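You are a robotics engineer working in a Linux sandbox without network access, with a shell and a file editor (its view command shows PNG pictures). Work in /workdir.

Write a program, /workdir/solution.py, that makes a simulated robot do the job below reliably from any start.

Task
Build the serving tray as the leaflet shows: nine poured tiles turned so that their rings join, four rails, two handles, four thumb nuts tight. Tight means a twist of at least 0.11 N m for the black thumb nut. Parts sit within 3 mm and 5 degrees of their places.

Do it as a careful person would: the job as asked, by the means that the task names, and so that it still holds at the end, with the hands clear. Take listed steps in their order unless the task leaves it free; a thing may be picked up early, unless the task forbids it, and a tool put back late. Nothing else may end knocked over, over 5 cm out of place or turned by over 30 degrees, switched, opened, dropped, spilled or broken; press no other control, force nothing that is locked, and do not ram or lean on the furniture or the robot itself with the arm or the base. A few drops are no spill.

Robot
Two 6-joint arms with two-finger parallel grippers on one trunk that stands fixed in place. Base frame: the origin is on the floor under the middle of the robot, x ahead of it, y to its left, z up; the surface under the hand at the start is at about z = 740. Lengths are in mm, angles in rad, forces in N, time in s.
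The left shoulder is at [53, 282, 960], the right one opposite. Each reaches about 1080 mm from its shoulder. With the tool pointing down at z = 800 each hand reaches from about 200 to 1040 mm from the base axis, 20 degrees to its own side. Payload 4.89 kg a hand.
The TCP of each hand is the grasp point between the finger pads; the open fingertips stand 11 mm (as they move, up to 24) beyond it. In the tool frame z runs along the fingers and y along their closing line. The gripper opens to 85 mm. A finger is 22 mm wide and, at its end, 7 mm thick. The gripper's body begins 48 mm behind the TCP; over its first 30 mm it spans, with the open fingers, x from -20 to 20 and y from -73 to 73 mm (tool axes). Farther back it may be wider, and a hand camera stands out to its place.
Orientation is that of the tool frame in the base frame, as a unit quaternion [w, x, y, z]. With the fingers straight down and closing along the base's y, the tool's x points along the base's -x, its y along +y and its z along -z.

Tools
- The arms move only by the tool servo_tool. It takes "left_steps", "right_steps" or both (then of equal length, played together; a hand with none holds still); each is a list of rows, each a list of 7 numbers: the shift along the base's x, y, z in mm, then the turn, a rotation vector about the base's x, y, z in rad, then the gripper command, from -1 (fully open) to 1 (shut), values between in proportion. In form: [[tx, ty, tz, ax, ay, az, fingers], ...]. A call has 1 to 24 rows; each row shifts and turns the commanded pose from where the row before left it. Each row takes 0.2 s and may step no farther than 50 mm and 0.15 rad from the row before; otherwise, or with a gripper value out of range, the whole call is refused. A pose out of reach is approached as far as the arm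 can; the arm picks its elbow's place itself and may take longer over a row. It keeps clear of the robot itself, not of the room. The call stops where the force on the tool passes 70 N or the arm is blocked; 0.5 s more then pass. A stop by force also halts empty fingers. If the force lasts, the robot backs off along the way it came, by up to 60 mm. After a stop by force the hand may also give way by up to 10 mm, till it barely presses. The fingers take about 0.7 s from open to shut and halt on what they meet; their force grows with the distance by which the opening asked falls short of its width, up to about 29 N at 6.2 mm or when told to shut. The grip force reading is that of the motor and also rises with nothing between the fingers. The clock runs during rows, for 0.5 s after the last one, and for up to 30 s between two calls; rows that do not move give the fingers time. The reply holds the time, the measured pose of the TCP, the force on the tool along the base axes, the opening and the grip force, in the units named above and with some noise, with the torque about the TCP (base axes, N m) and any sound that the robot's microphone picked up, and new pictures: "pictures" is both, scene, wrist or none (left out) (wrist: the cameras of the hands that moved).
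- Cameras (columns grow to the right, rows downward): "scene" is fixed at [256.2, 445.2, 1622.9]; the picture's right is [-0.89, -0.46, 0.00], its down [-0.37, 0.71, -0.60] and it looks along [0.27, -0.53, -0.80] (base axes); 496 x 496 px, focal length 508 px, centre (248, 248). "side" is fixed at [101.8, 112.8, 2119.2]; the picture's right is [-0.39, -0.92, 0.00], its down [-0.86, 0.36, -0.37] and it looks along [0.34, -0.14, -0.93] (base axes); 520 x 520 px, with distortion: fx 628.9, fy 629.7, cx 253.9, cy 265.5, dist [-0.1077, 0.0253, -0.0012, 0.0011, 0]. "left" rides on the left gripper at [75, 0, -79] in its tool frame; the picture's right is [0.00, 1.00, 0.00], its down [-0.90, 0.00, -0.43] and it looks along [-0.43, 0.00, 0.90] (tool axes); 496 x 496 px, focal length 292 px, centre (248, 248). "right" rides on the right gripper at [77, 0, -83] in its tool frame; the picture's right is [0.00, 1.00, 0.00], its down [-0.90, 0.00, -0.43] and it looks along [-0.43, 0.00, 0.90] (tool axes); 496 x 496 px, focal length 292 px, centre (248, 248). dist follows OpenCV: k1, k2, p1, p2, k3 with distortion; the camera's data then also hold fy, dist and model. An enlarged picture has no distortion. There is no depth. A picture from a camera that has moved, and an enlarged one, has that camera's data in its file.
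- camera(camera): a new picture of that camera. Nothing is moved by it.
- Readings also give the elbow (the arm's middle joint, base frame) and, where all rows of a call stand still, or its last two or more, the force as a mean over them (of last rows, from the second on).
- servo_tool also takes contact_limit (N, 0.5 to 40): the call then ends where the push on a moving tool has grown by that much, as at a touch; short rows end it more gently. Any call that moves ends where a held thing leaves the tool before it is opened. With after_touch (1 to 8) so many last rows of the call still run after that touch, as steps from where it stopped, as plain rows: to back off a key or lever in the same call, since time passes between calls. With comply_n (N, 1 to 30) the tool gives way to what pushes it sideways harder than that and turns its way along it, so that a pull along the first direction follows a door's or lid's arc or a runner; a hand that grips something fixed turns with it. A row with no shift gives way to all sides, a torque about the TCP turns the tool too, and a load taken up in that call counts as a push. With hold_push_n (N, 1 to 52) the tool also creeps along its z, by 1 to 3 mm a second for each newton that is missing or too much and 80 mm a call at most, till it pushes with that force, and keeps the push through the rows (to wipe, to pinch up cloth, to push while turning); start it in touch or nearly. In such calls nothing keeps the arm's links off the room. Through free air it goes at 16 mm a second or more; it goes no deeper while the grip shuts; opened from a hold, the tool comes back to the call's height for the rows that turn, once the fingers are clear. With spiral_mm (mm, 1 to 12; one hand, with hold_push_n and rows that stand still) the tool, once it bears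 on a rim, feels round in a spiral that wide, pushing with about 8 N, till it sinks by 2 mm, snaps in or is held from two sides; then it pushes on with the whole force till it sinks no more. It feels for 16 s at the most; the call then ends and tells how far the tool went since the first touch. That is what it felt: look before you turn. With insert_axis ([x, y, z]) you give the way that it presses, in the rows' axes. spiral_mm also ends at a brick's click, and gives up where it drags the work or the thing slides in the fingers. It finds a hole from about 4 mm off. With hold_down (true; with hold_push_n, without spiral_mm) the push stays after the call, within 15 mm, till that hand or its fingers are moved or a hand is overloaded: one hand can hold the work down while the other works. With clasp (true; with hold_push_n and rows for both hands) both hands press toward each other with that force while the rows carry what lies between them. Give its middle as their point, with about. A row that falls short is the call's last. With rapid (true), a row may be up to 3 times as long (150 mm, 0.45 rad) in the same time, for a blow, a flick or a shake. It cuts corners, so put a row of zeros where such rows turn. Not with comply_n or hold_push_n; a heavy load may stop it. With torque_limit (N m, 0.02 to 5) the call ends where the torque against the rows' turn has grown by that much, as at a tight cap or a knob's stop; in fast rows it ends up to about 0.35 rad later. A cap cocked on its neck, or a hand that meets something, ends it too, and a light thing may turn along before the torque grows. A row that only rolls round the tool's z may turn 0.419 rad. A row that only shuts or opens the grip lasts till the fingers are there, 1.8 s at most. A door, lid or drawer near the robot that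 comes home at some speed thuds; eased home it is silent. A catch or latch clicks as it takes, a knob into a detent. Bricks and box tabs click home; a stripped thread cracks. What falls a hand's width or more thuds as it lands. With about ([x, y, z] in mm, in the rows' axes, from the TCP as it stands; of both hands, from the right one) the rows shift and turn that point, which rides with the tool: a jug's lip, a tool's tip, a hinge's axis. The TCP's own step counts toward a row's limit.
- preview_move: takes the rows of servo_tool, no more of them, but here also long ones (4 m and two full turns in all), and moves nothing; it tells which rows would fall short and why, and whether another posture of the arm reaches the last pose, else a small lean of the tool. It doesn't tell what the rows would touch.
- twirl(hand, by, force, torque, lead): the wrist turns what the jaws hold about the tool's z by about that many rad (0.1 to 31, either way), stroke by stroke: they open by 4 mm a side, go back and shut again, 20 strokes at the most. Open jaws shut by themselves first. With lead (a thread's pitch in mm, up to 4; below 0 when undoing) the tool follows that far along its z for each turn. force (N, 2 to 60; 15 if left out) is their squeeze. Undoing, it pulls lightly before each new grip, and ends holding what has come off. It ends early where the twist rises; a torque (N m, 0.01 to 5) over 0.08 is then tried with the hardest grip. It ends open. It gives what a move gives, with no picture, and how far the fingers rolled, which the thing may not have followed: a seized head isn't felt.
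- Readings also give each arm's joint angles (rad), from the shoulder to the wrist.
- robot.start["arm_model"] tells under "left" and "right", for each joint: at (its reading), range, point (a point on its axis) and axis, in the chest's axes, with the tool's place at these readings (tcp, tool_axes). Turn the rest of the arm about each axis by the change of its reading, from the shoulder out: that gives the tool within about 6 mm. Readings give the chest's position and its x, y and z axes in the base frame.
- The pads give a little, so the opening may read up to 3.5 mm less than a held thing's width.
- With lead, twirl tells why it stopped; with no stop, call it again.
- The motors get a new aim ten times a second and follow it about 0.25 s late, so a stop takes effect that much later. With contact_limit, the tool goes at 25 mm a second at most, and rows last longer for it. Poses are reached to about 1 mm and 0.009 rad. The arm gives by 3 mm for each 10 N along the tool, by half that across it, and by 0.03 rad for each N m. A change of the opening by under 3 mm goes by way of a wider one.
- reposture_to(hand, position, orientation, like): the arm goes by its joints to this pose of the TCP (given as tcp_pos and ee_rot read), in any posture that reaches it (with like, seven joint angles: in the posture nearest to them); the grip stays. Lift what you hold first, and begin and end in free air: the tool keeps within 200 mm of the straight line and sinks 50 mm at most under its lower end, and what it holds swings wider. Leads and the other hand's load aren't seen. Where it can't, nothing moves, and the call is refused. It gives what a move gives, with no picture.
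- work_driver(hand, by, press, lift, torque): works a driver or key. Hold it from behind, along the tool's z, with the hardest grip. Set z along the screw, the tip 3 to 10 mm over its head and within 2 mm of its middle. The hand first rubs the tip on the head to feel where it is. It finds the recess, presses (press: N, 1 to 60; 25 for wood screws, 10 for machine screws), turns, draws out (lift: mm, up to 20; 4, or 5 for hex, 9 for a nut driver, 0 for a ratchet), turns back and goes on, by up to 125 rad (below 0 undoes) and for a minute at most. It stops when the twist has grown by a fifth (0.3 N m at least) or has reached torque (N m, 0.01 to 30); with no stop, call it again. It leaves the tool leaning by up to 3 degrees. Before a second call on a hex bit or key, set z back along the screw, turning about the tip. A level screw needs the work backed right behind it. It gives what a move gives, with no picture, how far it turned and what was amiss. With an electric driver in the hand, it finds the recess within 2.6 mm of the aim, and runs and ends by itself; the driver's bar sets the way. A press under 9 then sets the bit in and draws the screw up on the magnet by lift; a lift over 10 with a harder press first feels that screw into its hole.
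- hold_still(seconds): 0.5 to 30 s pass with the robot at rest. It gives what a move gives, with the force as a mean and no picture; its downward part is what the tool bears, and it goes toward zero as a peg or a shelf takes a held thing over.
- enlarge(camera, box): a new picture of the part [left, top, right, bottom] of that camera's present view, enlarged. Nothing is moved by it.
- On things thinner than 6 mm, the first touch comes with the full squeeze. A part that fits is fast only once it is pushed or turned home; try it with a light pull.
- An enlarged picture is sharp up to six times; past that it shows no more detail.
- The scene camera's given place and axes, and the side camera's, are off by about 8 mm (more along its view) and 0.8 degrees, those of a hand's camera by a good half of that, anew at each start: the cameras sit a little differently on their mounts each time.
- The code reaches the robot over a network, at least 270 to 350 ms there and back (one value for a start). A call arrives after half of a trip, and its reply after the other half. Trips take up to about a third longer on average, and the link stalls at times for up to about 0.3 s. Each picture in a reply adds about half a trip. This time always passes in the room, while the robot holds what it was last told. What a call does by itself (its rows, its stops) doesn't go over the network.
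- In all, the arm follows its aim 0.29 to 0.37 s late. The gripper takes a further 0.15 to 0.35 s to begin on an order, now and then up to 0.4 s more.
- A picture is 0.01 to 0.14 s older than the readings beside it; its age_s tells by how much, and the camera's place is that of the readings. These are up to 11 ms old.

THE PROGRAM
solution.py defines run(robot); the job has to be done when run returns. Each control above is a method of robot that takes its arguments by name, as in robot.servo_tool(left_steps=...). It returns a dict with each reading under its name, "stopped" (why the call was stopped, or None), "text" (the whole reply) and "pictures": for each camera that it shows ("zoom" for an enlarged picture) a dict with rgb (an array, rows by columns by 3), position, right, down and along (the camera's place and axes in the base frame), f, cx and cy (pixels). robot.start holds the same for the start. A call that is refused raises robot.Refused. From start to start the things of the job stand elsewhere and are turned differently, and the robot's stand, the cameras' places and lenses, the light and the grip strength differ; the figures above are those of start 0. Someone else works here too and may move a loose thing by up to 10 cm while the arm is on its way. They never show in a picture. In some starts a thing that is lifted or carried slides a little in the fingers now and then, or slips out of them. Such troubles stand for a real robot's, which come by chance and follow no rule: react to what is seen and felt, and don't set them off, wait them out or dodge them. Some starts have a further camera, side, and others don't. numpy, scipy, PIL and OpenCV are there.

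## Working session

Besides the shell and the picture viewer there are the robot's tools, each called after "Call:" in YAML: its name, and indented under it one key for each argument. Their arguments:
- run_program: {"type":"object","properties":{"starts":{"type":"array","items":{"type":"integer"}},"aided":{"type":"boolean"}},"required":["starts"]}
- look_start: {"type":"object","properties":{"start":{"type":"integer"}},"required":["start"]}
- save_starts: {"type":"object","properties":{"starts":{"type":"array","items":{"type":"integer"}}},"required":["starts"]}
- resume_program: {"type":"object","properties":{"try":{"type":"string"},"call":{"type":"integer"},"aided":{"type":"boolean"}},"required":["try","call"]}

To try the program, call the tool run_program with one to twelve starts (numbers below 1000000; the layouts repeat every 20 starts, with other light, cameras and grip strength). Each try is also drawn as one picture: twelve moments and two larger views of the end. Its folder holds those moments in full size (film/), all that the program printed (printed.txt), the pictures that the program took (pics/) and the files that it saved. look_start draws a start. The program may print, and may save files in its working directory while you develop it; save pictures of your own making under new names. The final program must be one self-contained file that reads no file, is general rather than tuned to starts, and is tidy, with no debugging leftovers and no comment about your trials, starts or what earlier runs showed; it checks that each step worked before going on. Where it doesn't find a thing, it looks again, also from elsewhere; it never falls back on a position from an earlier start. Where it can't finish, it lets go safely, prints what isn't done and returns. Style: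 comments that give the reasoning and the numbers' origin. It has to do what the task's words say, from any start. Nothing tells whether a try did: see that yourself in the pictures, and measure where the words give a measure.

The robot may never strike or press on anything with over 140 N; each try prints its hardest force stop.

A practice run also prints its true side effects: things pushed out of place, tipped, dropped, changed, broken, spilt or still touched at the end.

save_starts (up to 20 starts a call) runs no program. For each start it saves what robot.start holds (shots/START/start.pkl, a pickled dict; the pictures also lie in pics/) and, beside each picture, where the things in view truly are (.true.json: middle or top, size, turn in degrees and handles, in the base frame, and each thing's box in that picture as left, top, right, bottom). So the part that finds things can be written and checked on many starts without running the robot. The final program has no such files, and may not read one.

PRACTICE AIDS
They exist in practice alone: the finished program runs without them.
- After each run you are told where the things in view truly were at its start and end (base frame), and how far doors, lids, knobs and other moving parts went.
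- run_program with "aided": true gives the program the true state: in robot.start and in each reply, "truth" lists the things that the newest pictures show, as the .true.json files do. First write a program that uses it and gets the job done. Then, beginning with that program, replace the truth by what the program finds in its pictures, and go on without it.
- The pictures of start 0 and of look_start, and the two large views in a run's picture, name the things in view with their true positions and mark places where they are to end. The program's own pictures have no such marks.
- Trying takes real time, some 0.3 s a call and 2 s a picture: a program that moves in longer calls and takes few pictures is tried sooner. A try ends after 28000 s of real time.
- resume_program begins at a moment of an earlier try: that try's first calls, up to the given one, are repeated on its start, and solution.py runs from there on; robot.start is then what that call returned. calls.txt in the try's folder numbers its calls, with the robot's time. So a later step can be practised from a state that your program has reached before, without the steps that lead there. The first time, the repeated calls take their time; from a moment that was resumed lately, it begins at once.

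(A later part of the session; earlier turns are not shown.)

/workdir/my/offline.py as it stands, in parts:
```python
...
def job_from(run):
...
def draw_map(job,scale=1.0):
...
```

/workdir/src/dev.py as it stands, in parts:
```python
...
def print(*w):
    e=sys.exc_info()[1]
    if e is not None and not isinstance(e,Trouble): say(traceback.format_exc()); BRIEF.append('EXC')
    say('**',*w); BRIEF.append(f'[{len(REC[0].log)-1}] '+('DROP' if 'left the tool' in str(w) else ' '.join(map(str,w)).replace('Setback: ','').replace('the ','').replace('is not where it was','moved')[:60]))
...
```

```bash
cd /workdir; sed -n 330,610p src/e_job.py; cat src/dev.py src/x5.py src/x10.py src/x11.py
```

```text
        arm.go(raised(arm.aim, 20))

    def drag(self, part):
        """Slides a part that the fingers cannot get round to where they can."""
        kind, boxes = part.kind, self.obstacles(part)
        outline = plane_points(part.T, *kind.half, 8).reshape(-1, 3)

        def gap(points):
            return min(box_gaps(points, *box)[0].min() for box in boxes)

        ways = []
        for way in np.concatenate([length * CIRCLE[::2] for length in (30, 70, 120, 180, 250)]):
            swept = np.concatenate([outline + t * way for t in np.linspace(0, 1, 12)])
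            if (self.table.is_free(outline + way, 10) and self.table.beside_clutter(swept).min() > min(
                    3, self.table.beside_clutter(outline).min() - 1)
                    and self.table.gap_to_tall(swept) > min(5, self.table.gap_to_tall(outline) - 1)):
                pushes_others = gap(swept) < min(3, gap(outline) - 0.5)
                ways.append((np.linalg.norm(way) / 30 + 10 * pushes_others + max(15 - gap(outline + way), 0)
                             + self.luck(), way))
        top = pose(part.grip_line()[:3, 3] + UP * (4.5 if kind is HANDLE else kind.height / 2))
        for _, way in sorted(ways, key=lambda option: option[0]):
            for lean, arm, angle in itertools.product(LEANS, self.arms, np.arange(-11, 12) / 4):
                tool = top @ tool_over(0, angle, lean, 0)
                path = [pose(t * way) @ tool for t in (0, 0.3, 0.6, 1)]
                if all(arm.reaches(T) and self.room(T, 0, part) > 0.5 for T in path):
                    self.loose.remove(part)
                    self.slide(arm, tool, way)
                    raise Lost(Part(kind, pose(way) @ part.T), f"the {kind.name} had to be dragged clear")
        raise Trouble(f"the {kind.name} cannot be got at")

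    # ---- fitting the parts

    def line_up(self, arm, slot, height):
        """Brings the load to that height above its place. Returns the tool's pose for the place itself."""
        kind = arm.load.kind
        self.carry(arm, raised(self.base @ slot @ inverse(arm.held), height + 12))
        self.check_hold(arm)
        goal = self.base @ slot @ inverse(arm.held)
        keys = corners(arm.held, *((STUD, 0) if kind.long else (20, 20) if kind.cell else (0, 0)))
        arm.go(raised(goal, height), rest=2)
        arm.settle(raised(goal, height), keys, 0.65 if kind.long else 0.5)
        return goal

    def lay_tile(self, arm, slot):
        """Lowers the tile till it, or the fingertips, bear on something, and lets it go."""
        floor = max(self.under_fingers(slot @ inverse(arm.held)) - arm.held[2, 3] + tip_length(50), 0)
        goal = self.line_up(arm, slot, max(floor, RIB) + 2)
        arm.move(raised(goal, floor - 2), step=2, contact_limit=3)
        if arm.stopped and "left the tool" in arm.stopped:
            raise Trouble("the tile slipped out")
        self.let_go(arm)

    def work_down(self, arm, goal, height, first):
        """Wiggles the load under a light push, toward `first` to begin with, till it is down to that height."""
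        second = np.cross(UP, first)
        for size in (1.0, 1.5, 2.0):
            if arm.T[2, 3] < goal[2, 3] + height:
                break
            here = at_height(goal, arm.aim[2, 3])
            path = [pose(size * shift) @ here for shift in (first, second, -first, -second, 0 * first)]
            if arm.load.kind.long and size > 1:
                # One end alone may rest on something, so each is swung out in turn.
                path[1:1] = [path[0] @ pose(yaw=sign * size / STUD) for sign in (1, -1)]
            arm.move(*path, step=size / 2.5, hold_push_n=5)
        return arm.T[2, 3] < goal[2, 3] + height

    def slip_on(self, arm, slot):
        """Lowers a rail or handle over its two studs and all the way down, so that it cannot jam halfway."""
        kind = arm.load.kind
        entry = STUD_TIP - slot[2, 3] - 9 * (kind is HIGH_RAIL)
        for _ in range(3):
            goal = self.line_up(arm, slot, entry + 1.5)
            arm.move(raised(goal, entry - 4), step=2, contact_limit=6)
            if arm.T[2, 3] < goal[2, 3] + entry - 2.5:
                break
            arm.go(raised(goal, entry + 8), step=5)
        else:
            raise Trouble(f"the {kind.name} does not go over its studs")
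        # The holes have 0.5 mm of play. Kept outward, a rail misses the ribs and leaves room for the next.
        outward = self.base[:3, :2] @ slot[:2, 3] / STUD
        goal = pose(0.6 * outward * (kind in RAILS)) @ goal
        arm.move(raised(goal, entry - 6), raised(goal, -1.5), step=3, contact_limit=4)
        self.check_grip(arm)
        self.work_down(arm, goal, 1.5, outward)
        self.let_go(arm)

    def screw_on(self, arm, slot):
        """Lowers the nut over its stud's plain tip onto the thread, which begins 6 mm above its seat."""
        entry = STUD_TIP - slot[2, 3]
        goal = self.line_up(arm, slot, entry + 1.5)
        arm.move(raised(goal, entry - 5.5), step=1, contact_limit=3)
        self.check_grip(arm)
        if not self.work_down(arm, goal, entry - 3, self.base[:3, 0]):
            raise Trouble("the thumb nut does not go over its stud")
        self.let_go(arm)
        self.tighten(arm, slot)

    def tighten(self, arm, slot):
        """Turns the nut on this stud till it is tight: six turns at 1 mm a turn, two at a time."""
        seat = (self.base @ slot)[:3, 3] + UP * (NUT.tips[0] + tip_length(NUT.width))
        # The hand lags behind the nut as it turns, so it is set to the nut's height anew each time.
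        for height in (6, 4, 2, 0.3, 0, 0):
            arm.move(pose(seat + height * UP, yaw_of(arm.aim), DOWN), step=3, contact_limit=4)
            arm.read(self.robot.twirl(hand=arm.name, by=4 * np.pi, force=15, torque=TWIST, lead=1.0))
            arm.aim = arm.T
            arm.set_opening(max(arm.width, NUT.width + 10))
            if "torque asked for" in str(arm.stopped):
                return
        raise Lost(Part(NUT, self.base @ slot), "the thumb nut does not get tight")

    def misfit(self, kind, slot, T):
        """How far (mm) the part's corners are from their places, sideways and in height."""
        half = kind.half * (kind is not NUT)
        off = corners(inverse(self.base @ slot) @ T, *half) - corners(np.eye(4), *half)
        return np.linalg.norm(off[:, :2], axis=1).max(), np.abs(off[:, 2]).max()

    def sits(self, views, kind, slot):
        """Whether the views show the part in that place, and a tile turned the right way."""
        T, good = fit_rim(views, self.base @ slot, kind.rim(), spread(kind, 1, 1, 1, 0.5, 1, 0.01 + (kind is not NUT)))
        return (good > 0.6 and max(self.misfit(kind, slot, T)) < 2
                and (not kind.cell or is_turned_so(views[-1], kind, T)))

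    def inspect(self, step, slot, part=None):
        """Checks that the part is in its place, and counts the step as done. A tile that is nearly so is rubbed in."""
        kind, tray = step[0], Tray([*self.tray.done, step])
        if part is None:
            arm = self.active
            arm.go(raised(arm.aim, 15))
            views = [arm.look(corners(self.base @ slot, *(kind.half + 8), kind.height)), self.look_at_base(tray)]
        if part is not None or not self.sits(views, kind, slot):
            part = part or Part(kind, self.base @ slot)
            for tries_left in (2, 1, 0):
                if not self.examine(part):
                    raise Lost(part, f"the {kind.name} is not in its place")
                aside, high = self.misfit(kind, slot, part.T)
                if max(aside, high) < 2.2 and part.kind is kind:
                    break
                if not (kind.cell and aside < 12 and tries_left):
                    part.sure = True
                    self.loose.append(part)
                    raise Trouble(f"the {kind.name} does not sit in its place")
                way = (self.base @ slot - part.T)[:3, 3] * [1, 1, 0]
                top = pose(apply(part.T, UP * kind.height)) @ tool_over(0, 0, 0, 0)
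                self.slide(self.active, top, way * (1 + 2 / max(np.linalg.norm(way), 0.1)))
                self.look_at_base(tray)
                part.T = self.base @ slot
        self.tray, self.setbacks = tray, 0
        self.todo = [other for other in self.todo if other is not step]

    def finish_in_place(self, part):
        """If the part has dropped into or onto a place of its own, finishes that step. Returns whether it has."""
        kind = part.kind
        for step, slot in self.places(kind) if kind is self.todo[0][0] else []:
            aside, high = self.misfit(kind, slot, part.T)
            if kind is NUT and aside < 4 and high < 12 and not part.upturned:
                grasp = Grasp(NUT, 0, NUT.tips[0], 6, 0)
                ways = [(cost + (arm is not self.active), arm, spun) for arm in self.arms
                        for cost, other, spun in self.ways_in(arm, NUT, grasp) if other is step]
                if not ways:
                    raise Trouble("neither arm gets to the thumb nut on its stud")
                _, arm, slot = min(ways, key=lambda way: way[0])
                self.use(arm)
                self.look_at_studs(arm, slot, [0])
                self.loose.remove(part)
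                arm.set_opening(grasp.opening)
                self.travel(arm, raised(self.base @ slot @ grasp.T, 22))
                self.tighten(arm, slot)
                self.inspect(step, slot)
                return True
            if kind is not NUT and max(aside, high) < (12 if kind.cell else 3) and not part.sure:
                self.loose.remove(part)
                self.inspect(step, slot, part)
                return True
        return False

    # ---- the whole

    def fit_next(self):
        """Does the next step, or else something that brings it nearer."""
        kind = self.todo[0][0]
        if self.lacks(kind):
            self.search(kind, self.base[:3, 3])
        # The sort of a rail is sure only after a close look.
        parts = [p for p in self.loose if p.kind is kind or (p.kind in alike(kind) and not p.sure)]
        stray = next((p for p in self.loose if self.is_stray(p)), None)
        if stray:
            if self.finish_in_place(stray):
                return
            if stray.kind.long or (stray.kind is NUT and tilt_of(stray.T) > 0.8):
                return self.set_right(stray)
            kind, parts = stray.kind, [stray]
        elif not parts:
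            # One rail too many is of the other sort, so it has landed upside down: the one that was found last.
            return self.set_right([p for p in self.loose if p.kind in alike(kind)][-1])
        plan = self.plan(kind, parts) if kind is self.todo[0][0] else None
        if plan is None:
            self.setbacks += 1
            return self.make_way(kind, parts)
        arm, part, grasp, step, slot = plan
        if arm is not self.active or not self.tray.done:
            self.use(arm)
            self.look_at_base(self.tray)
            self.use(arm)
        if not kind.cell:
            self.look_at_studs(arm, slot, [0] if kind is NUT else [-STUD, STUD])
        self.pick(arm, part, grasp, [kind])
        if part.upturned:
            return self.turn_over(arm)
        (self.lay_tile if kind.cell else self.screw_on if kind is NUT else self.slip_on)(arm, slot)
        self.inspect(step, slot)

    def free_hand(self, arm):
        """Gets the hand empty and clear. Returns the part that has slipped out of it, if any."""
        slipped = None
        if arm.load:
            slipped = Part(arm.load.kind, arm.T @ arm.held)
            arm.move(raised(arm.aim, 15), step=4, contact_limit=10)
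            if not arm.is_empty():
                slipped = self.put_down(arm)
            arm.load = None
        elif arm.fingers > 0.9 and not arm.is_empty():
            self.let_go(arm)
        arm.go(at_height(arm.aim, max(arm.aim[2, 3], self.level)), within=20)
        arm.set_opening(85)
        return slipped

    def recover(self, trouble):
        """Gets back to a known state: the hand empty and clear, and the base and all parts located."""
        lost = self.free_hand(self.active) or (trouble.part if isinstance(trouble, Lost) else None)
        self.look_at_base(self.tray)
        if lost and self.lacks(lost.kind):
            self.search(lost.kind, lost.T[:3, 3])

    def build(self):
        """Works through the steps, and gets over setbacks as long as that leads on."""
        trouble = None
        while self.todo:
            try:
                if not self.prepared:
                    self.prepare()
                elif trouble:
                    self.recover(trouble)
                trouble = None
                self.fit_next()
            except Exception as new:  # A refused call, or a fit that breaks down, is a setback like any other.
                print(f"Setback: {new}.")
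                trouble, self.setbacks = new, self.setbacks + 1
            if self.setbacks > (15 if self.prepared else 3):
                return

    def leave(self):
        """Gets both hands empty and clear of the work."""
        for arm in self.arms:
            for way_out in (self.free_hand, self.set_down_here, self.park):
                try:
                    way_out(arm)
                except Exception as trouble:
                    print(f"On leaving: {trouble}.")

    def set_down_here(self, arm):
        """The last resort for a load with no free place: it is lowered till it bears on something, and let go."""
        if arm.load:
            arm.move(at_height(arm.aim, self.table.z + 25), step=5, contact_limit=3)
            self.let_go(arm)
            arm.go(at_height(arm.aim, self.level), within=20)


def run(robot):
    job = Job(robot)
    job.build()
    job.leave()
    if job.todo:
        print("Not done: " + ", ".join(kind.name for kind, _ in job.todo) + ".")
    else:
        print("The tray is built: every part was seen in its place, and all four thumb nuts are tight.")

import pickle, time, traceback, sys
np.set_printoptions(precision=2, suppress=True, linewidth=200)
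class Recorder:
    def __init__(s, robot):
        s._r=robot; s.start=robot.start; s.Refused=robot.Refused; s.log=[('start',{},robot.start)]; s.t=0
    def __getattr__(s, name):
        f=getattr(s._r,name)
        def call(**kw):
            r=f(**kw); s.log.append((name,kw,r)); s.t=r.get('time_s',s.t)
            for p in r.get('pictures',{}).values(): p['index']=len(s.log)-1
            if name=='twirl': h=kw['hand']; say('    twirl',kw['by'],'->',r[h+'_tcp_pos'],r[h+'_grip_width'],r[h+'_moment'],r['text'].split('chest axes')[1].split('\n',1)[1].replace('\n','; '))
            return r
        return call
    def save(s):
        out=[]
        for n,kw,r in s.log:
            r=dict(r); r['pictures']={k:dict(v,rgb=cv2.imencode('.jpg',v['rgb'],[cv2.IMWRITE_JPEG_QUALITY,97,cv2.IMWRITE_JPEG_SAMPLING_FACTOR,cv2.IMWRITE_JPEG_SAMPLING_FACTOR_444])[1]) for k,v in r.get('pictures',{}).items()}
            out.append((n,kw,r))
        pickle.dump((out,NOTES),open('log.pkl','wb'))
NOTES=[]; REC=[None]; JOB=[None]
import builtins
LINES=[]
def say(*w): LINES.append(' '.join(map(str,[f'[{len(REC[0].log)-1} {REC[0].t:.0f}s]',*w])))
def print(*w):
    e=sys.exc_info()[1]
    if e is not None and not isinstance(e,Trouble): say(traceback.format_exc()); BRIEF.append('EXC')
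    say('**',*w); BRIEF.append(f'[{len(REC[0].log)-1}] '+('DROP' if 'left the tool' in str(w) else ' '.join(map(str,w)).replace('Setback: ','').replace('the ','').replace('is not where it was','moved')[:60]))
BRIEF=[]; NB=7
def d6(A,B):
    d=inverse(A)@B; return f'{d[:3,3].round(1)} {np.degrees(rotvec(d[:3,:3])).round(1)}'
def wrapit(owner,name,after=None,before=None):
    f=owner[name] if isinstance(owner,dict) else getattr(owner,name)
    def g(*a,**k):
        caller=sys._getframe(1)
        while caller.f_code.co_name.startswith(('<','best_face')): caller=caller.f_back
        c=caller.f_code.co_name
        b=before(c,*a,**k) if before else None
        r=f(*a,**k)
        if after: after(c,b,r,*a,**k)
        return r
    if isinstance(owner,dict): owner[name]=g
    else: setattr(owner,name,g)
def _vi(c,b,r,s,picture,mount=np.zeros(6),tt=0.0): s.index=picture.get('index',0); s.mount=np.array(mount); s.tt=tt
wrapit(View,'__init__',_vi)
def _fr(c,b,r,views,T,rim,spread,reach=3.0,pivot=None):
    kind=next((k.name for k in KINDS if k.rim() is rim),'stud' if rim is STUD_RIM else 'under' if rim is NUT_UNDERSIDE else 'tray')
    NOTES.append(dict(tag=c,kind=kind,views=[(v.index,v.mount) for v in views],T0=T,T=r[0],good=r[1],spread=spread,reach=reach,pivot=pivot))
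    say('    rim',c,kind,d6(T,r[0]) if pivot is None else d6(pivot,r[0]@inverse(T)@pivot),f'g{r[1]:.2f}',f'like {likeness(views[0],KIND_[kind],r[0],0. if KIND_[kind].cell else 6.)[0]:.2f}' if kind in KIND_ and c!='check_hold' else '')
KIND_={k.name:k for k in KINDS}
wrapit(globals(),'fit_rim',_fr)
def _cl(c,b,r,views,kind,T,*a,**k):
    if c!='find_parts': say('    climb',c,kind.name,d6(T,r[1]),f'{r[0]:.2f}')
wrapit(globals(),'climb',_cl)
def _rb(c,b,r,views,base,*a,**k):
    say('    ribs',c,len(views),d6(base,r[0]),'n',r[2],(r[1]*[1,1,1,1e3,1e3,1e3]).round(2) if 'mount' in k else '')
wrapit(globals(),'fit_ribs',_rb)
def _mv(c,b,r,arm,*goals,**k):
    if ('contact_limit' in k or not r or 'hold_push_n' in k) and goals: say('    move',c,'free' if r else 'STOP '+arm.stopped[12:75],'off',(arm.T-goals[-1])[:3,3].round(1),'F',arm.force,'M',arm.moment,'w',arm.width)
wrapit(Arm,'move',_mv)
wrapit(Arm,'settle',lambda c,b,r,*a,**k: say('    settled',round(r,2),'calls',len(REC[0].log)-b),lambda c,*a,**k: len(REC[0].log))
wrapit(Job,'pick',lambda c,b,r,s,arm,*a: say('    picked w',arm.width,arm.held[:3,3]),lambda c,s,arm,part,g,*a: say('PICK',part.kind.name,arm.name,part.T[:3,3].round(),'yaw',round(np.degrees(yaw_of(part.T@g.T))),'tilt',round(np.degrees(tilt_of(part.T))),'tips',g.tips,'open',g.opening,'room',round(s.room(part.T@g.T,g.opening,part),1)))
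wrapit(Job,'line_up',None,lambda c,s,arm,slot,h: say('  line_up',slot[:3,3].round(),'yaw',round(np.degrees(yaw_of(s.base@slot@inverse(arm.held)))),'h',round(h,1)))
wrapit(Job,'work_down',lambda c,b,r,s,arm,goal,*a: say('    down',r,round(arm.T[2,3]-goal[2,3],1),'calls',len(REC[0].log)-b),lambda c,*a,**k: len(REC[0].log))
wrapit(Job,'misfit',lambda c,b,r,*a: c!='finish_in_place' and say('    misfit',np.round(r,1)))
def _ev(c,b,r,view,kind,known): view.known=[(p.kind.name,p.T) for p in known]
wrapit(globals(),'evidence',_ev)
def _fb(c,b,r,views,signs,kind,T):
    NOTES.append(dict(tag='body',kind=kind.name,views=[(v.index,v.mount) for v in views],tts=[v.tt for v in views],known=views[0].known,T0=T,T=r))
    say('    body',kind.name,r[:3,3].round(1),'roll',round(np.degrees(roll_of(r))),'pitch',round(np.degrees(r[2,0])),[shares(v,s,kind,r).round(2).tolist() for v,s in zip(views,signs)])
wrapit(globals(),'fit_body',_fb)
wrapit(globals(),'find_patches',lambda c,b,r,*a: say('    patches',[(p.T[:2,3].round().tolist(),round(float(p.score),2)) for p in r[:5]]))
wrapit(globals(),'shares',lambda c,b,r,v,s,k,T: c in('pick','suspects') and say('    shares',c,k.name,r.round(2)))
for n_ in ('search','examine','make_way','put_down','recover','find_base','slide','drag','set_right','tighten','turn_over'):
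    wrapit(Job,n_,(lambda c,b,r,s,*a: say('  examined',r,a[0].kind.name,a[0].T[:3,3].round(1),'tilt',round(np.degrees(tilt_of(a[0].T))),'roll',round(np.degrees(roll_of(a[0].T))),'on table',s.is_on_table(a[0]))) if n_=='examine' else None,lambda c,s,*a,n_=n_: say(' ',n_.upper()))
def _ts(c,b,r,s,found):
    NOTES.append(dict(tag='prepared',index=len(REC[0].log)-1,base=s.base,mounts=[a.mount for a in s.arms],loose=[(p.kind.name,p.T,p.score) for p in s.loose],table=dict(vars(s.table),points=None)))
    say('STOCK base',s.base[:3,3],round(np.degrees(yaw_of(s.base)),1),'foot',s.table.foot,{k.name:[round(float(p.score),2) for p in s.loose if p.kind is k] for k in KINDS})
wrapit(Job,'take_stock',_ts)
plain_run=run
wrapit(Job,'__init__',lambda c,b,r,s,*a: JOB.__setitem__(0,s))
def run(robot):
    rec=REC[0]=Recorder(robot)
    try: experiment(rec)
    except BaseException as e: say(traceback.format_exc()); BRIEF.append("EXC "+repr(e)[:90])
    finally:
        rec.save(); open('dev.txt','w').write('\n'.join(LINES)+'\n')
        builtins.print('left to do:',len(JOB[0].todo) if JOB[0] else '?','|',' '.join(BRIEF[:NB]+BRIEF[NB:][-1:]))
class Abort(BaseException): pass
def _guard(c,s,*a):
    if REC[0].t>LIMIT: raise Abort()
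wrapit(Job,'recover',None,_guard)
LIMIT=3000
experiment=plain_run
# dev: drop parts on purpose to exercise the recovery
def experiment(robot):
    job=JOB[0]=Job(robot)
    job.prepare()
    rng=np.random.default_rng(int(abs(robot.start['left_tcp_pos'][1])*10+abs(robot.start['right_tcp_pos'][0])*1000))
    dropped=set()
    plain=Job.line_up
    def line_up(s,arm,slot,height):
        key=len(s.todo)
        if key not in dropped and key in KEYS:
            dropped.add(key)
            goal=raised(s.base@slot@inverse(arm.held),height+12)
            f=rng.choice([rng.uniform(0.1,0.6),rng.uniform(0.6,1.0),rng.uniform(0.85,1.0)])
            mid=between(at_height(arm.aim,goal[2,3]+5),goal,f)
            roll=rng.choice([0,0,0.5,-0.5])
            s.carry(arm,raised(mid,10*abs(roll)))
            if roll: arm.go(nudged(arm.aim,[0,0,0,roll,0,0]))
            say('INJECT drop',arm.load.kind.name,'f',round(f,2),'roll',roll,'bottom',round((arm.T@arm.held)[2,3]-s.table.z)); BRIEF.append(f'<{arm.load.kind.name}>')
            arm.grip(arm.width+10); arm.go(pose(arm.aim[:3,3]+UP*30,yaw_of(arm.aim),DOWN)); arm.grip(0)
            raise Trouble('injected')
        return plain(s,arm,slot,height)
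    Job.line_up=line_up
    job.build()
    job.leave()
    say('DONE')
NB=0
KEYS=(16,12,11,10,9,8,7,6,5,4,3)
# dev: nuts on edge, upturned on a stud, cornered
def experiment(robot):
    job=Job(robot); job.prepare(); job.todo=job.todo[9:]
    plain=Job.turn_over; close=Job.close_on; state=dict(cut=False,n=0)
    def close_on(s,arm,tool,kind,*a):
        if state['cut'] and sys._getframe(1).f_code.co_name=='turn_over':
            state['n']+=1
            if state['n']%2==0: raise Lost(Part(NUT,pose(apply(tool,[0,0,24])-12*UP)),'left on edge')
        return close(s,arm,tool,kind,*a)
    Job.close_on=close_on
    nuts=sorted([p for p in job.loose if p.kind is NUT],key=lambda p:p.T[0,3])
    for i,nut in enumerate(nuts[:3]):
        state['cut']=i>0
        try:
            plan=job.plan(NUT,[nut])
            if plan is None: continue
            arm,part,grasp,_,_=plan
            job.use(arm); job.pick(arm,part,grasp,[NUT]); job.turn_over(arm)
        except Trouble as t:
            print('prep',t)
            try: job.recover(t)
            except Trouble as t: print('prep2',t)
    state['cut']=False; n=[0]
    def turn_over(s,arm):
        n[0]+=1
        if n[0]!=1: return plain(s,arm)
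        L=sys._getframe(1).f_locals
        say('UPTURNED ON STUD'); BRIEF.append('<upturned>')
        NUT.rim=lambda: NUT_UNDERSIDE
        s.tighten=lambda arm,slot: 0
        try: s.screw_on(arm,L['slot'])
        finally: del NUT.rim, s.tighten
        raise Lost(Part(NUT,s.base@L['slot']),'injected')
    Job.turn_over=turn_over
    job.build(); job.leave()
NB=30
```

```bash
cd /workdir; cp my/sol.py solution.py; sed -n 1,140p runs/023_start92/dev.txt | cut -c1-220; ls runs/023_start92; cat my/offline.py my/show.py
```

```text
[1 4s]   FIND_BASE
[7 18s]     ribs calibrate 1 [ 0.5  0.3 -3.1] [ 0.   0.  -0.2] n 46 
[17 40s]     ribs calibrate 6 [0.9 3.6 3.2] [ 0.   0.  -0.3] n 44 [ 4.63  3.17 -1.9   2.35 -4.55  3.56]
[23 53s]     ribs calibrate 9 [-0.  0.  0.] [0. 0. 0.] n 31 [ 4.3   3.4  -1.88  3.31 -3.39  3.8 ]
[38 106s]     ribs calibrate 1 [-5.2  1.8  5.1] [ 0.   0.  -0.2] n 44 
[48 126s]     ribs calibrate 6 [ 5.4 -2.  -4.8] [0.  0.  0.1] n 44 [-3.41  3.31  7.48  2.69  5.33 -0.55]
[54 139s]     ribs calibrate 9 [-0.1 -0.   0. ] [0. 0. 0.] n 30 [-3.81  3.18  7.39  2.31  6.64 -0.38]
[64 172s] STOCK base [632.93  90.72 752.47] -2.6 foot 849.0 {'middle tile': [0.92], 'edge tile': [0.94, 0.94, 0.93, 0.92], 'corner tile': [0.93, 0.93, 0.92, 0.92], 'lower rail': [0.9, 0.9], 'upper rail': [0.89, 0.84], 'h
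[65 181s] PICK thumb nut left [639. 412. 740.] yaw 84 tilt 0 tips 3 open 36 room 13.1
[67 186s]     rim pick thumb nut [1.3 2.3 0. ] [ 0.   0.  -0.7] g0.92 like 0.71
[67 186s]     rim pick under [1.3 2.2 0. ] [ 0.  -0.  -0.5] g0.39 
[67 186s]     shares pick thumb nut [0.92 0.08 0.04]
[69 191s]     move close_on free off [ 0.3  0.2 -0. ] F [0.14 0.12 0.04] M [0.01 0.02 0.03] w 36.3
[70 193s]     picked w 24.3 [ 0.15  0.   26.9 ]
[70 193s]   TURN_OVER
[70 193s]   PUT_DOWN
[73 202s]     move put_down STOP ow 7 (left hand): the force on the tool changed by as much as w off [-0.5 -0.4  3.2] F [-0.3 -0.4  1. ] M [-0.01 -0.03 -0.03] w 24.3
[76 209s]     move close_on free off [ 0.6  0.1 -0. ] F [ 0.05 -0.19 -0.14] M [ 0.02 -0.04  0.01] w 32.7
[79 218s]     move turn_over STOP ow 8 (left hand): the force on the tool changed by as much as w off [-0.7 -0.3  1.2] F [-0.3  0.3  0.5] M [ 0.01  0.05 -0.03] w 23.8
[82 227s]     move close_on free off [0.7 0.2 0.6] F [-0.24 -0.21  0.12] M [0.   0.01 0.03] w 31.4
[85 236s]     move turn_over STOP ow 10 (left hand): the force on the tool changed by as much as  off [-0.7 -0.2  0.9] F [0.13 1.26 1.12] M [-0.01  0.04  0.  ] w 22.9
[87 241s] ** prep the thumb nut lay upside down and had to be turned
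[87 241s]   RECOVER
[90 248s]     climb look_at_base base [-0.  0.  0.] [0. 0. 0.] 0.78
[90 248s]     ribs look_at_base 1 [-0.3  0.3  0. ] [0.  0.  0.1] n 48 
[90 248s]   SEARCH
[92 252s]   EXAMINE
[98 266s]     body thumb nut [492.9 353.4 740.2] roll -5 pitch 7 [[0.95, 0.05, 0.01], [0.89, 0.11, 0.01], [0.9, 0.1, 0.0]]
[98 266s]     rim examine thumb nut [-0.2 -0.5  1.1] [-0.1  2.8 -0.2] g0.42 like 0.93
[98 266s]     rim examine thumb nut [-0.5 -0.6  1.2] [-9.3 -2.2 -1.3] g0.46 like 0.93
[98 266s]     rim examine under [-0.1 -1.3  0.8] [-8.9  0.7 -0.2] g0.79 
[98 266s]     rim examine under [-0.4  0.6  0.7] [ 1.2  0.1 -0.4] g0.81 
[98 266s]   examined True thumb nut [491.9 354.4 740.1] tilt 0 roll 0 on table True
[99 280s] PICK thumb nut right [ 670. -326.  740.] yaw 63 tilt 0 tips 3 open 36 room 8.8
[101 285s]     rim pick thumb nut [-1.1  1.7  0. ] [ 0.  -0.   0.1] g0.09 like -0.04
[101 285s]     rim pick under [ 1.1 -5.7 -0. ] [0. 0. 0.] g0.31 
[101 285s] ** prep the thumb nut is not where it was
[101 285s]   RECOVER
[104 293s]     climb look_at_base base [0. 0. 0.] [0. 0. 0.] 0.78
[104 293s]     ribs look_at_base 1 [ 0.3 -0.3  0. ] [ 0.   0.  -0.1] n 48 
[104 293s]   SEARCH
[106 299s]     patches [([568.0, -347.0], 0.98), ([670.0, -326.0], 0.73)]
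[106 299s]   EXAMINE
[112 313s]     body thumb nut [ 556. -370.  796.] roll 169 pitch -18 [[1.0, 0.0, 0.62], [1.0, 0.0, 0.71], [0.99, 0.01, 0.71]]
[112 313s]   examined False thumb nut [ 552.9 -372.4  785.7] tilt 21 roll 21 on table False
[112 313s]   EXAMINE
[118 333s]     body thumb nut [ 648.1 -330.6  796.8] roll -171 pitch -22 [[0.98, 0.02, 0.69], [0.99, 0.01, 0.63], [1.0, 0.0, 0.72]]
[118 333s]   examined False thumb nut [ 644.5 -333.3  786.7] tilt 24 roll 24 on table False
[120 346s]     patches [([673.0, -326.0], 0.71), ([616.0, -326.0], 0.54)]
[120 346s]   EXAMINE
[126 359s]     body thumb nut [ 599.  -329.8  810.3] roll 165 pitch 44 [[0.91, 0.09, 0.84], [0.93, 0.07, 0.59], [0.95, 0.05, 0.73]]
[126 359s]   examined False thumb nut [ 602.4 -337.7  803.4] tilt 51 roll 51 on table False
[128 372s]     patches [([665.0, -326.0], 0.8), ([569.0, -350.0], 0.75)]
[130 379s]     patches []
[132 385s]     patches [([692.0, -355.0], 0.71)]
[132 385s]   EXAMINE
[138 399s]     body thumb nut [ 668.8 -356.5  819.7] roll 167 pitch 6 [[0.97, 0.03, 0.82], [0.96, 0.04, 0.81], [0.95, 0.05, 0.61]]
[138 399s]   examined False thumb nut [ 666.3 -357.3  809. ] tilt 14 roll 14 on table False
[140 414s]     patches [([669.0, -319.0], 0.8), ([570.0, -352.0], 0.62)]
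[142 420s]     patches [([673.0, -322.0], 0.89)]
[144 427s]     patches []
[147 438s]     patches []
[149 444s]     patches []
[151 450s]     patches []
[153 457s]     patches []
[155 463s]     patches []
[155 463s] ** prep2 no thumb nut is to be found
[156 472s] PICK thumb nut right [ 883. -205.  740.] yaw 96 tilt 0 tips 3 open 36 room 3.4
[158 478s]     rim pick thumb nut [-0.1  1.4  0. ] [ 0.   0.  -0.6] g0.89 like 0.60
[158 478s]     rim pick under [-0.   1.2  0. ] [ 0.   0.  -0.5] g0.41 
[158 478s]     shares pick thumb nut [0.97 0.03 0.07]
[160 482s]     move close_on free off [-0.8  0.7  0.3] F [0.28 0.08 0.15] M [-0.02  0.01  0.  ] w 36.4
[161 485s]     picked w 24.2 [ 0.72  0.   27.11]
[161 485s]   TURN_OVER
[161 485s]   PUT_DOWN
[164 493s]     move put_down STOP ow 7 (right hand): the force on the tool changed by as much as  off [-0.6  0.4  2.9] F [0.5 0.  0.7] M [0.   0.04 0.  ] w 24.2
[167 500s]     move close_on free off [-0.2 -0.3  0.8] F [-0.02 -0.25 -0.25] M [ 0.02  0.02 -0.01] w 32.2
[170 509s]     move turn_over STOP ow 7 (right hand): the force on the tool changed by as much as  off [-0.1  0.6  4.2] F [-0.1  0.5  0.2] M [ 0.04 -0.01  0.01] w 24.0
[172 515s] ** prep left on edge
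[172 515s]   RECOVER
[175 523s]     climb look_at_base base [0. 0. 0.] [0. 0. 0.] 0.79
[175 523s]     ribs look_at_base 1 [-0.1 -0.2  0. ] [ 0.  0. -0.] n 48 
[175 523s]   SEARCH
[177 528s]   EXAMINE
[183 542s]     body thumb nut [ 670.7 -199.9  751.3] roll 84 pitch 3 [[0.83, 0.17, 0.03], [0.89, 0.11, 0.02], [0.95, 0.05, 0.02]]
[183 542s]     rim examine thumb nut [-0.4  1.6  0.4] [-3.1 -6.5 -0. ] g0.35 like 0.86
[183 542s]     rim examine under [ 0.8  1.9 -3.2] [-4.5 -5.3  1.2] g0.32 
[183 542s]   examined True thumb nut [ 670.7 -199.8  752.1] tilt 90 roll 90 on table True
[183 542s]   EXAMINE
[189 563s]     body thumb nut [ 644.7 -333.8  797.6] roll -167 pitch 25 [[0.96, 0.04, 0.69], [0.99, 0.01, 0.63], [1.0, 0.0, 0.71]]
[189 563s]   examined False thumb nut [ 648.2 -330.   787.9] tilt 28 roll 28 on table False
[189 563s]     patches [([670.0, -320.0], 0.84), ([568.0, -350.0], 0.77)]
[189 563s]   EXAMINE
[195 583s]     body thumb nut [ 555.8 -370.9  796.4] roll 163 pitch -13 [[1.0, 0.0, 0.68], [1.0, 0.0, 0.71], [1.0, 0.0, 0.73]]
[195 583s]   examined False thumb nut [ 552.7 -373.6  786.2] tilt 21 roll 21 on table False
[197 597s]     patches [([673.0, -320.0], 0.8)]
[199 604s]     patches [([665.0, -320.0], 0.66), ([572.0, -350.0], 0.55)]
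[201 610s]     patches []
[203 617s]     patches [([692.0, -355.0], 0.71)]
[203 617s]   EXAMINE
[209 631s]     body thumb nut [ 668.9 -356.5  818.8] roll 166 pitch 0 [[0.98, 0.02, 0.82], [0.96, 0.04, 0.72], [0.95, 0.05, 0.61]]
[209 631s]   examined False thumb nut [ 666.3 -357.   808.2] tilt 14 roll 14 on table False
[211 645s]     patches [([669.0, -319.0], 0.77), ([570.0, -352.0], 0.62)]
[213 651s]     patches [([673.0, -322.0], 0.88)]
[215 657s]     patches []
[218 669s]     patches []
[220 675s]     patches []
[222 681s]     patches []
[224 688s]     patches []
[226 694s]     patches []
[226 694s] ** prep2 no thumb nut is to be found
[226 694s]   SET_RIGHT
[228 706s]     move close_on free off [ 0.3 -0.8  0.5] F [0.02 0.1  0.04] M [ 0.01 -0.02 -0.02] w 26.9
[230 712s]     move set_right free off [-0.4 -0.5  0.8] F [-0.14  0.12  0.13] M [-0.04 -0.02  0.01] w 11.3
[230 712s]   PUT_DOWN
[233 724s]     move put_down STOP ow 13 (left hand): the force on the tool changed by as much as  off [ 0.  -0.5  3.1] F [-0.5  0.3  0.3] M [0.01 0.   0.  ] w 11.3
[236 732s] ** Setback: the thumb nut has been laid down anew.
[236 732s]   RECOVER
[239 739s]     climb look_at_base base [-0.  1.  0.] [0. 0. 0.] 0.77
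[239 739s]     ribs look_at_base 1 [-0.1 -0.3  0. ] [0.  0.  0.1] n 48 
[239 739s]   SEARCH
[241 744s]   EXAMINE
[247 758s]     body thumb nut [373.1 -75.  740.4] roll -12 pitch 1 [[0.96, 0.04, 0.01], [0.9, 0.1, 0.01], [0.94, 0.06, 0.01]]
[247 758s]     rim examine thumb nut [ 0.8 -0.3  1.2] [-1.4 -3.7 -0.4] g0.43 like 0.93
[247 758s]     rim examine thumb nut [ 0.1 -0.1  0.8] [-6.1 -4.6  0.3] g0.42 like 0.92
[247 758s]     rim examine under [-0.1 -1.5  0.5] [-12.    0.6  -0.2] g0.70 
[247 758s]     rim examine under [0.2 0.7 0.3] [ 1.2 -1.  -0.7] g0.71 
[247 758s]   examined True thumb nut [373.  -73.3 740.1] tilt 0 roll 0 on table True
[247 758s]     patches []
[249 770s]     patches []
[251 775s]     patches []
[254 787s]     patches []
[256 793s]   EXAMINE
[262 807s]     body thumb nut [ 647.3 -329.6  786.6] roll -16 pitch 19 [[0.97, 0.03, 0.68], [0.99, 0.01, 0.65], [1.0, 0.0, 0.73]]
[262 807s]   examined False thumb nut [ 647.3 -329.6  786.6] tilt 25 roll 25 on table False
[262 807s]     patches [([692.0, -355.0], 0.71)]
[262 807s]   EXAMINE
[268 827s]     body thumb nut [ 668.6 -356.6  819.8] roll -166 pitch -1 [[0.96, 0.04, 0.86], [0.96, 0.04, 0.78], [0.95, 0.05, 0.61]]
[268 827s]   examined False thumb nut [ 666.  -357.6  809.2] tilt 14 roll 14 on table False
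[270 842s]     patches [([669.0, -319.0], 0.79), ([570.0, -352.0], 0.62)]
calls.txt
dev.txt
film
film.png
log.pkl
pics
printed.txt
solution.py
from show import *
class FakeRobot:
    def __init__(s,start): s.start=start
def job_from(run):
    log,notes=loadlog(runname(run))
    start=dict(log[0][2]); start['pictures']={k:dict(v,rgb=cv2.imdecode(v['rgb'],1)) for k,v in start['pictures'].items()}
    n=[n for n in notes if isinstance(n,dict) and n['tag']=='prepared'][0]
    job=Job(FakeRobot(start)); job.base=n['base']
    for a,m in zip(job.arms,n['mounts']): a.mount=m
    job.table=Table(n["table"]["z"]); vars(job.table).update({k:v for k,v in n['table'].items() if k!='points'})
    job.loose=[Part(KIND[k],T,s) for k,T,s in n['loose']]
    return job
def draw_map(job,scale=1.0):
    t=job.table; im=np.zeros(t.seen.shape+(3,),np.uint8); im[t.seen]=90; im[t.bare]=170; im[t.clutter<=0]=(0,0,200)
    im[int((t.foot-t.x[0])/3),t.boards]=(255,0,0)
    im=cv2.resize(im,None,fx=3*scale,fy=3*scale,interpolation=cv2.INTER_NEAREST)
    def poly(T,half,c): 
        p=corners(T,*half)[[0,1,3,2]]; cv2.polylines(im,[np.int32(np.c_[(p[:,1]-t.y[0]),(p[:,0]-t.x[0])]*scale)],True,c,1)
    poly(job.base,(101,101),(0,255,255))
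    for p in job.loose: poly(p.T,p.kind.half,(0,120,0) if p.kind.cell else (0,0,0))
    return im[::-1,::-1].copy()
def sweeps(run):
    """(view, is_first_of_arm) of the first survey, by the logged whole pictures taken high up"""
    log,notes=loadlog(runname(run)); out=[]; mounts={}
    txt=open(f'/workdir/runs/{runname(run)}/dev.txt').read().split('\n')
    import re
    ms=[np.array(list(map(float,l.split('[')[-1].strip(' ]').split())))/[1,1,1,1e3,1e3,1e3] for l in txt if 'ribs calibrate 9' in l][-2:]
    idx=[int(l[1:].split()[0]) for l in txt if 'ribs calibrate 9' in l][-2:]
    for h,m,i0 in zip(('left','right'),ms,idx):
        i=i0+1; first=True
        while i<len(log):
            n,kw,r=log[i]; i+=1
            if n=='servo_tool':
                if h+'_steps' not in kw: break
                last=r; continue
            if n!='camera': break
            v=View(pic(log,i-1),m)
            if v.eye[2]<1090: break
            w,x,y,z=last[h+'_ee_rot']; T=pose(last[h+'_tcp_pos'],axes=Rotation.from_quat([x,y,z,w]).as_matrix())
            v.hide_beyond(corners(T,12,42.5,11)); v.index=i-1; out.append((v,first)); first=False
    return out
import sys; sys.path.insert(0,'/workdir/my')
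import sol; sys.modules['a_core']=sol
from sol import *
from lg import *
np.set_printoptions(legacy='1.25')
KIND={k.name:k for k in KINDS}
def runname(r): return r if '_' in str(r) else sorted(glob.glob(f'/workdir/runs/*_start{r}'))[-1].split('/')[-1]
def draw(im,view,pts,c):
    for u,v in view.project(pts): 
        if abs(u)<5000 and abs(v)<5000: cv2.circle(im,(int(u*8-4),int(v*8-4)),8,c,-1,cv2.LINE_AA,3)
def rim_of(name): return KIND[name].rim() if name in KIND else NUT_UNDERSIDE if name=='under' else STUD_RIM if name=='stud' else Tray(STEPS[:9]).rim()
def tile(run,i,size=400,gain=1.3,cache={}):
    run=runname(run)
    if run not in cache: cache[run]=loadlog(run)
    log,notes=cache[run]
    while not log[i][2].get('pictures'): i-=1
    im=bgr(pic(log,i)['rgb']*gain)
    ns=[n for n in notes if isinstance(n,dict) and any(v[0]==i for v in n.get('views',[]))]
    for n,c in zip(ns[-2:],[(0,255,0),(0,0,255)]):
        v=View(pic(log,i),[m for j,m in n['views'] if j==i][0]); draw(im,v,apply(n['T'],rim_of(n['kind'])[0]),c)
    im=cv2.resize(im,(size,size),interpolation=cv2.INTER_AREA)
    cv2.putText(im,f'{run[9:]}:{i} '+(f"{ns[-1]['tag']} {ns[-1]['kind']}" if ns else ''),(4,14),0,.45,(0,255,255),1); return im
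if __name__=='__main__':
    # show.py cols size run:i,i,i run:a-b
    ims=[]; size=int(sys.argv[2])
    for a in sys.argv[3:]:
        r,l=a.split(':')
        for x in l.split(','):
            if '-' in x:
                log,_=loadlog(runname(r)); lo,hi=map(int,x.split('-')); ims+=[tile(r,i,size) for i in range(lo,min(hi+1,len(log))) if log[i][2].get('pictures')]
            else: ims.append(tile(r,int(x),size))
    grid(ims,'/workdir/my/o.png',int(sys.argv[1]))
```

```bash
cd /workdir; python3 my/show.py 4 400 023_start92:101,106,110,116,120,128,130,140
```

```text
(no output)
```

View /workdir/my/o.png

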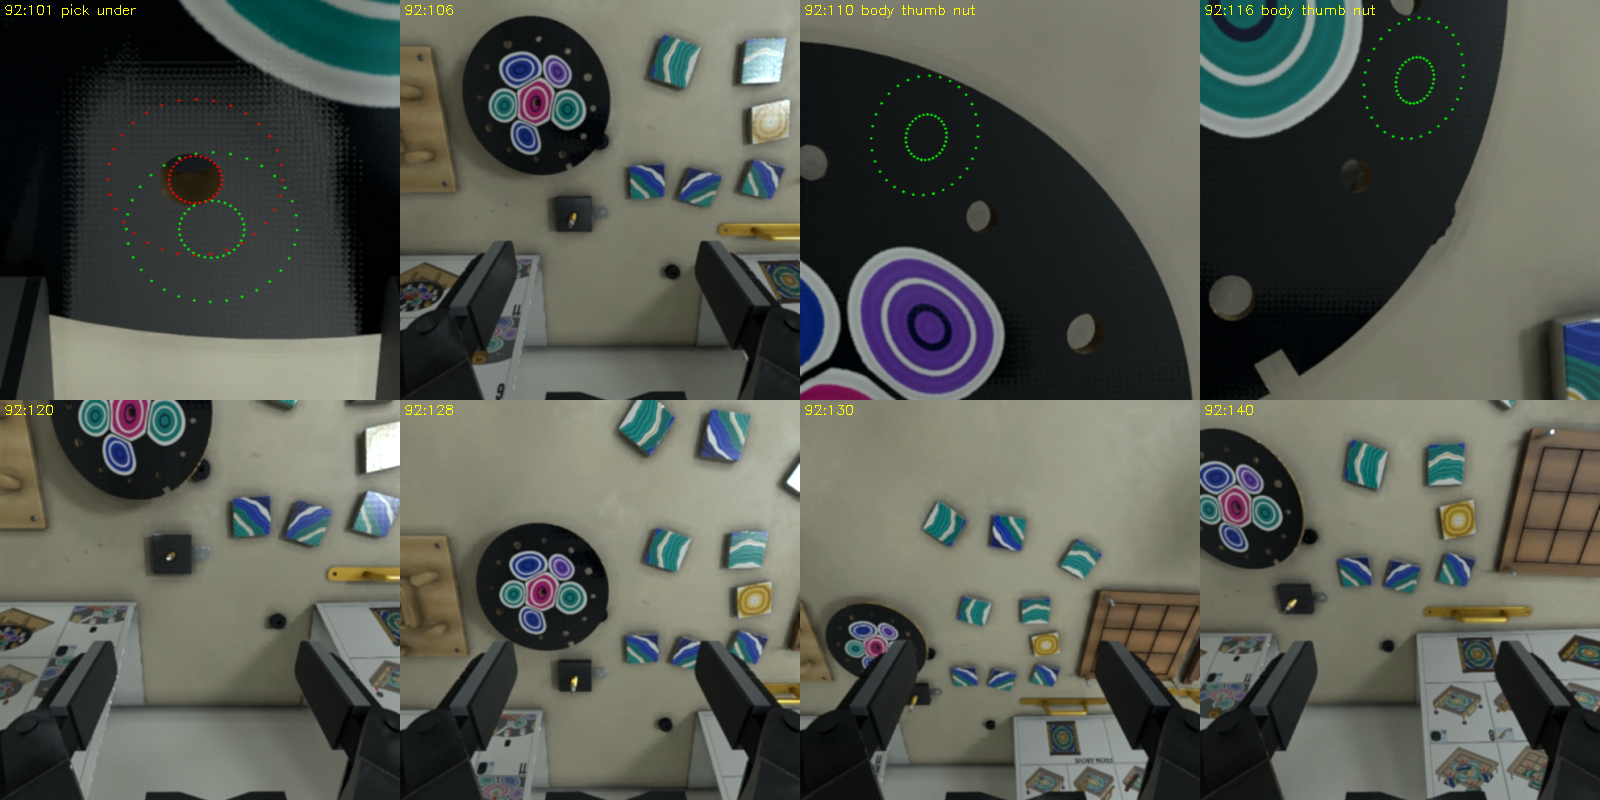

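```bash
cd /workdir; python3 my/show.py 4 400 023_start92:55-64,104; grep STOCK runs/023_start92/dev.txt; python3 - <<'E'
import sys; sys.path.insert(0,'/workdir/my')
from offline import *
j=job_from('023_start92')
for p in j.loose: print(p.kind.name,p.T[:3,3].round(),round(float(p.score),2))
cv2.imwrite('/workdir/my/map.png',draw_map(j,0.7))
E
```

```text
[64 172s] STOCK base [632.93  90.72 752.47] -2.6 foot 849.0 {'middle tile': [0.92], 'edge tile': [0.94, 0.94, 0.93, 0.92], 'corner tile': [0.93, 0.93, 0.92, 0.92], 'lower rail': [0.9, 0.9], 'upper rail': [0.89, 0.84], 'handle': [0.92, 0.92], 'thumb nut': [0.96, 0.95, 0.95, 0.93]}
thumb nut [948. 381. 740.] 0.96
thumb nut [ 670. -326.  740.] 0.95
thumb nut [ 883. -205.  740.] 0.95
edge tile [ 418. -269.  740.] 0.94
edge tile [ 571. -230.  740.] 0.94
corner tile [ 728. -257.  740.] 0.93
edge tile [472. -48. 740.] 0.93
corner tile [726. -86. 740.] 0.93
thumb nut [639. 412. 740.] 0.93
edge tile [ 570. -117.  740.] 0.92
corner tile [ 738. -177.  740.] 0.92
corner tile [ 429. -170.  740.] 0.92
middle tile [645. -92. 740.] 0.92
handle [809. -35. 740.] 0.92
handle [783. 288. 740.] 0.92
lower rail [648. 225. 740.] 0.9
lower rail [576. 275. 740.] 0.9
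upper rail [630. 326. 740.] 0.89
upper rail [648. 375. 740.] 0.84
```

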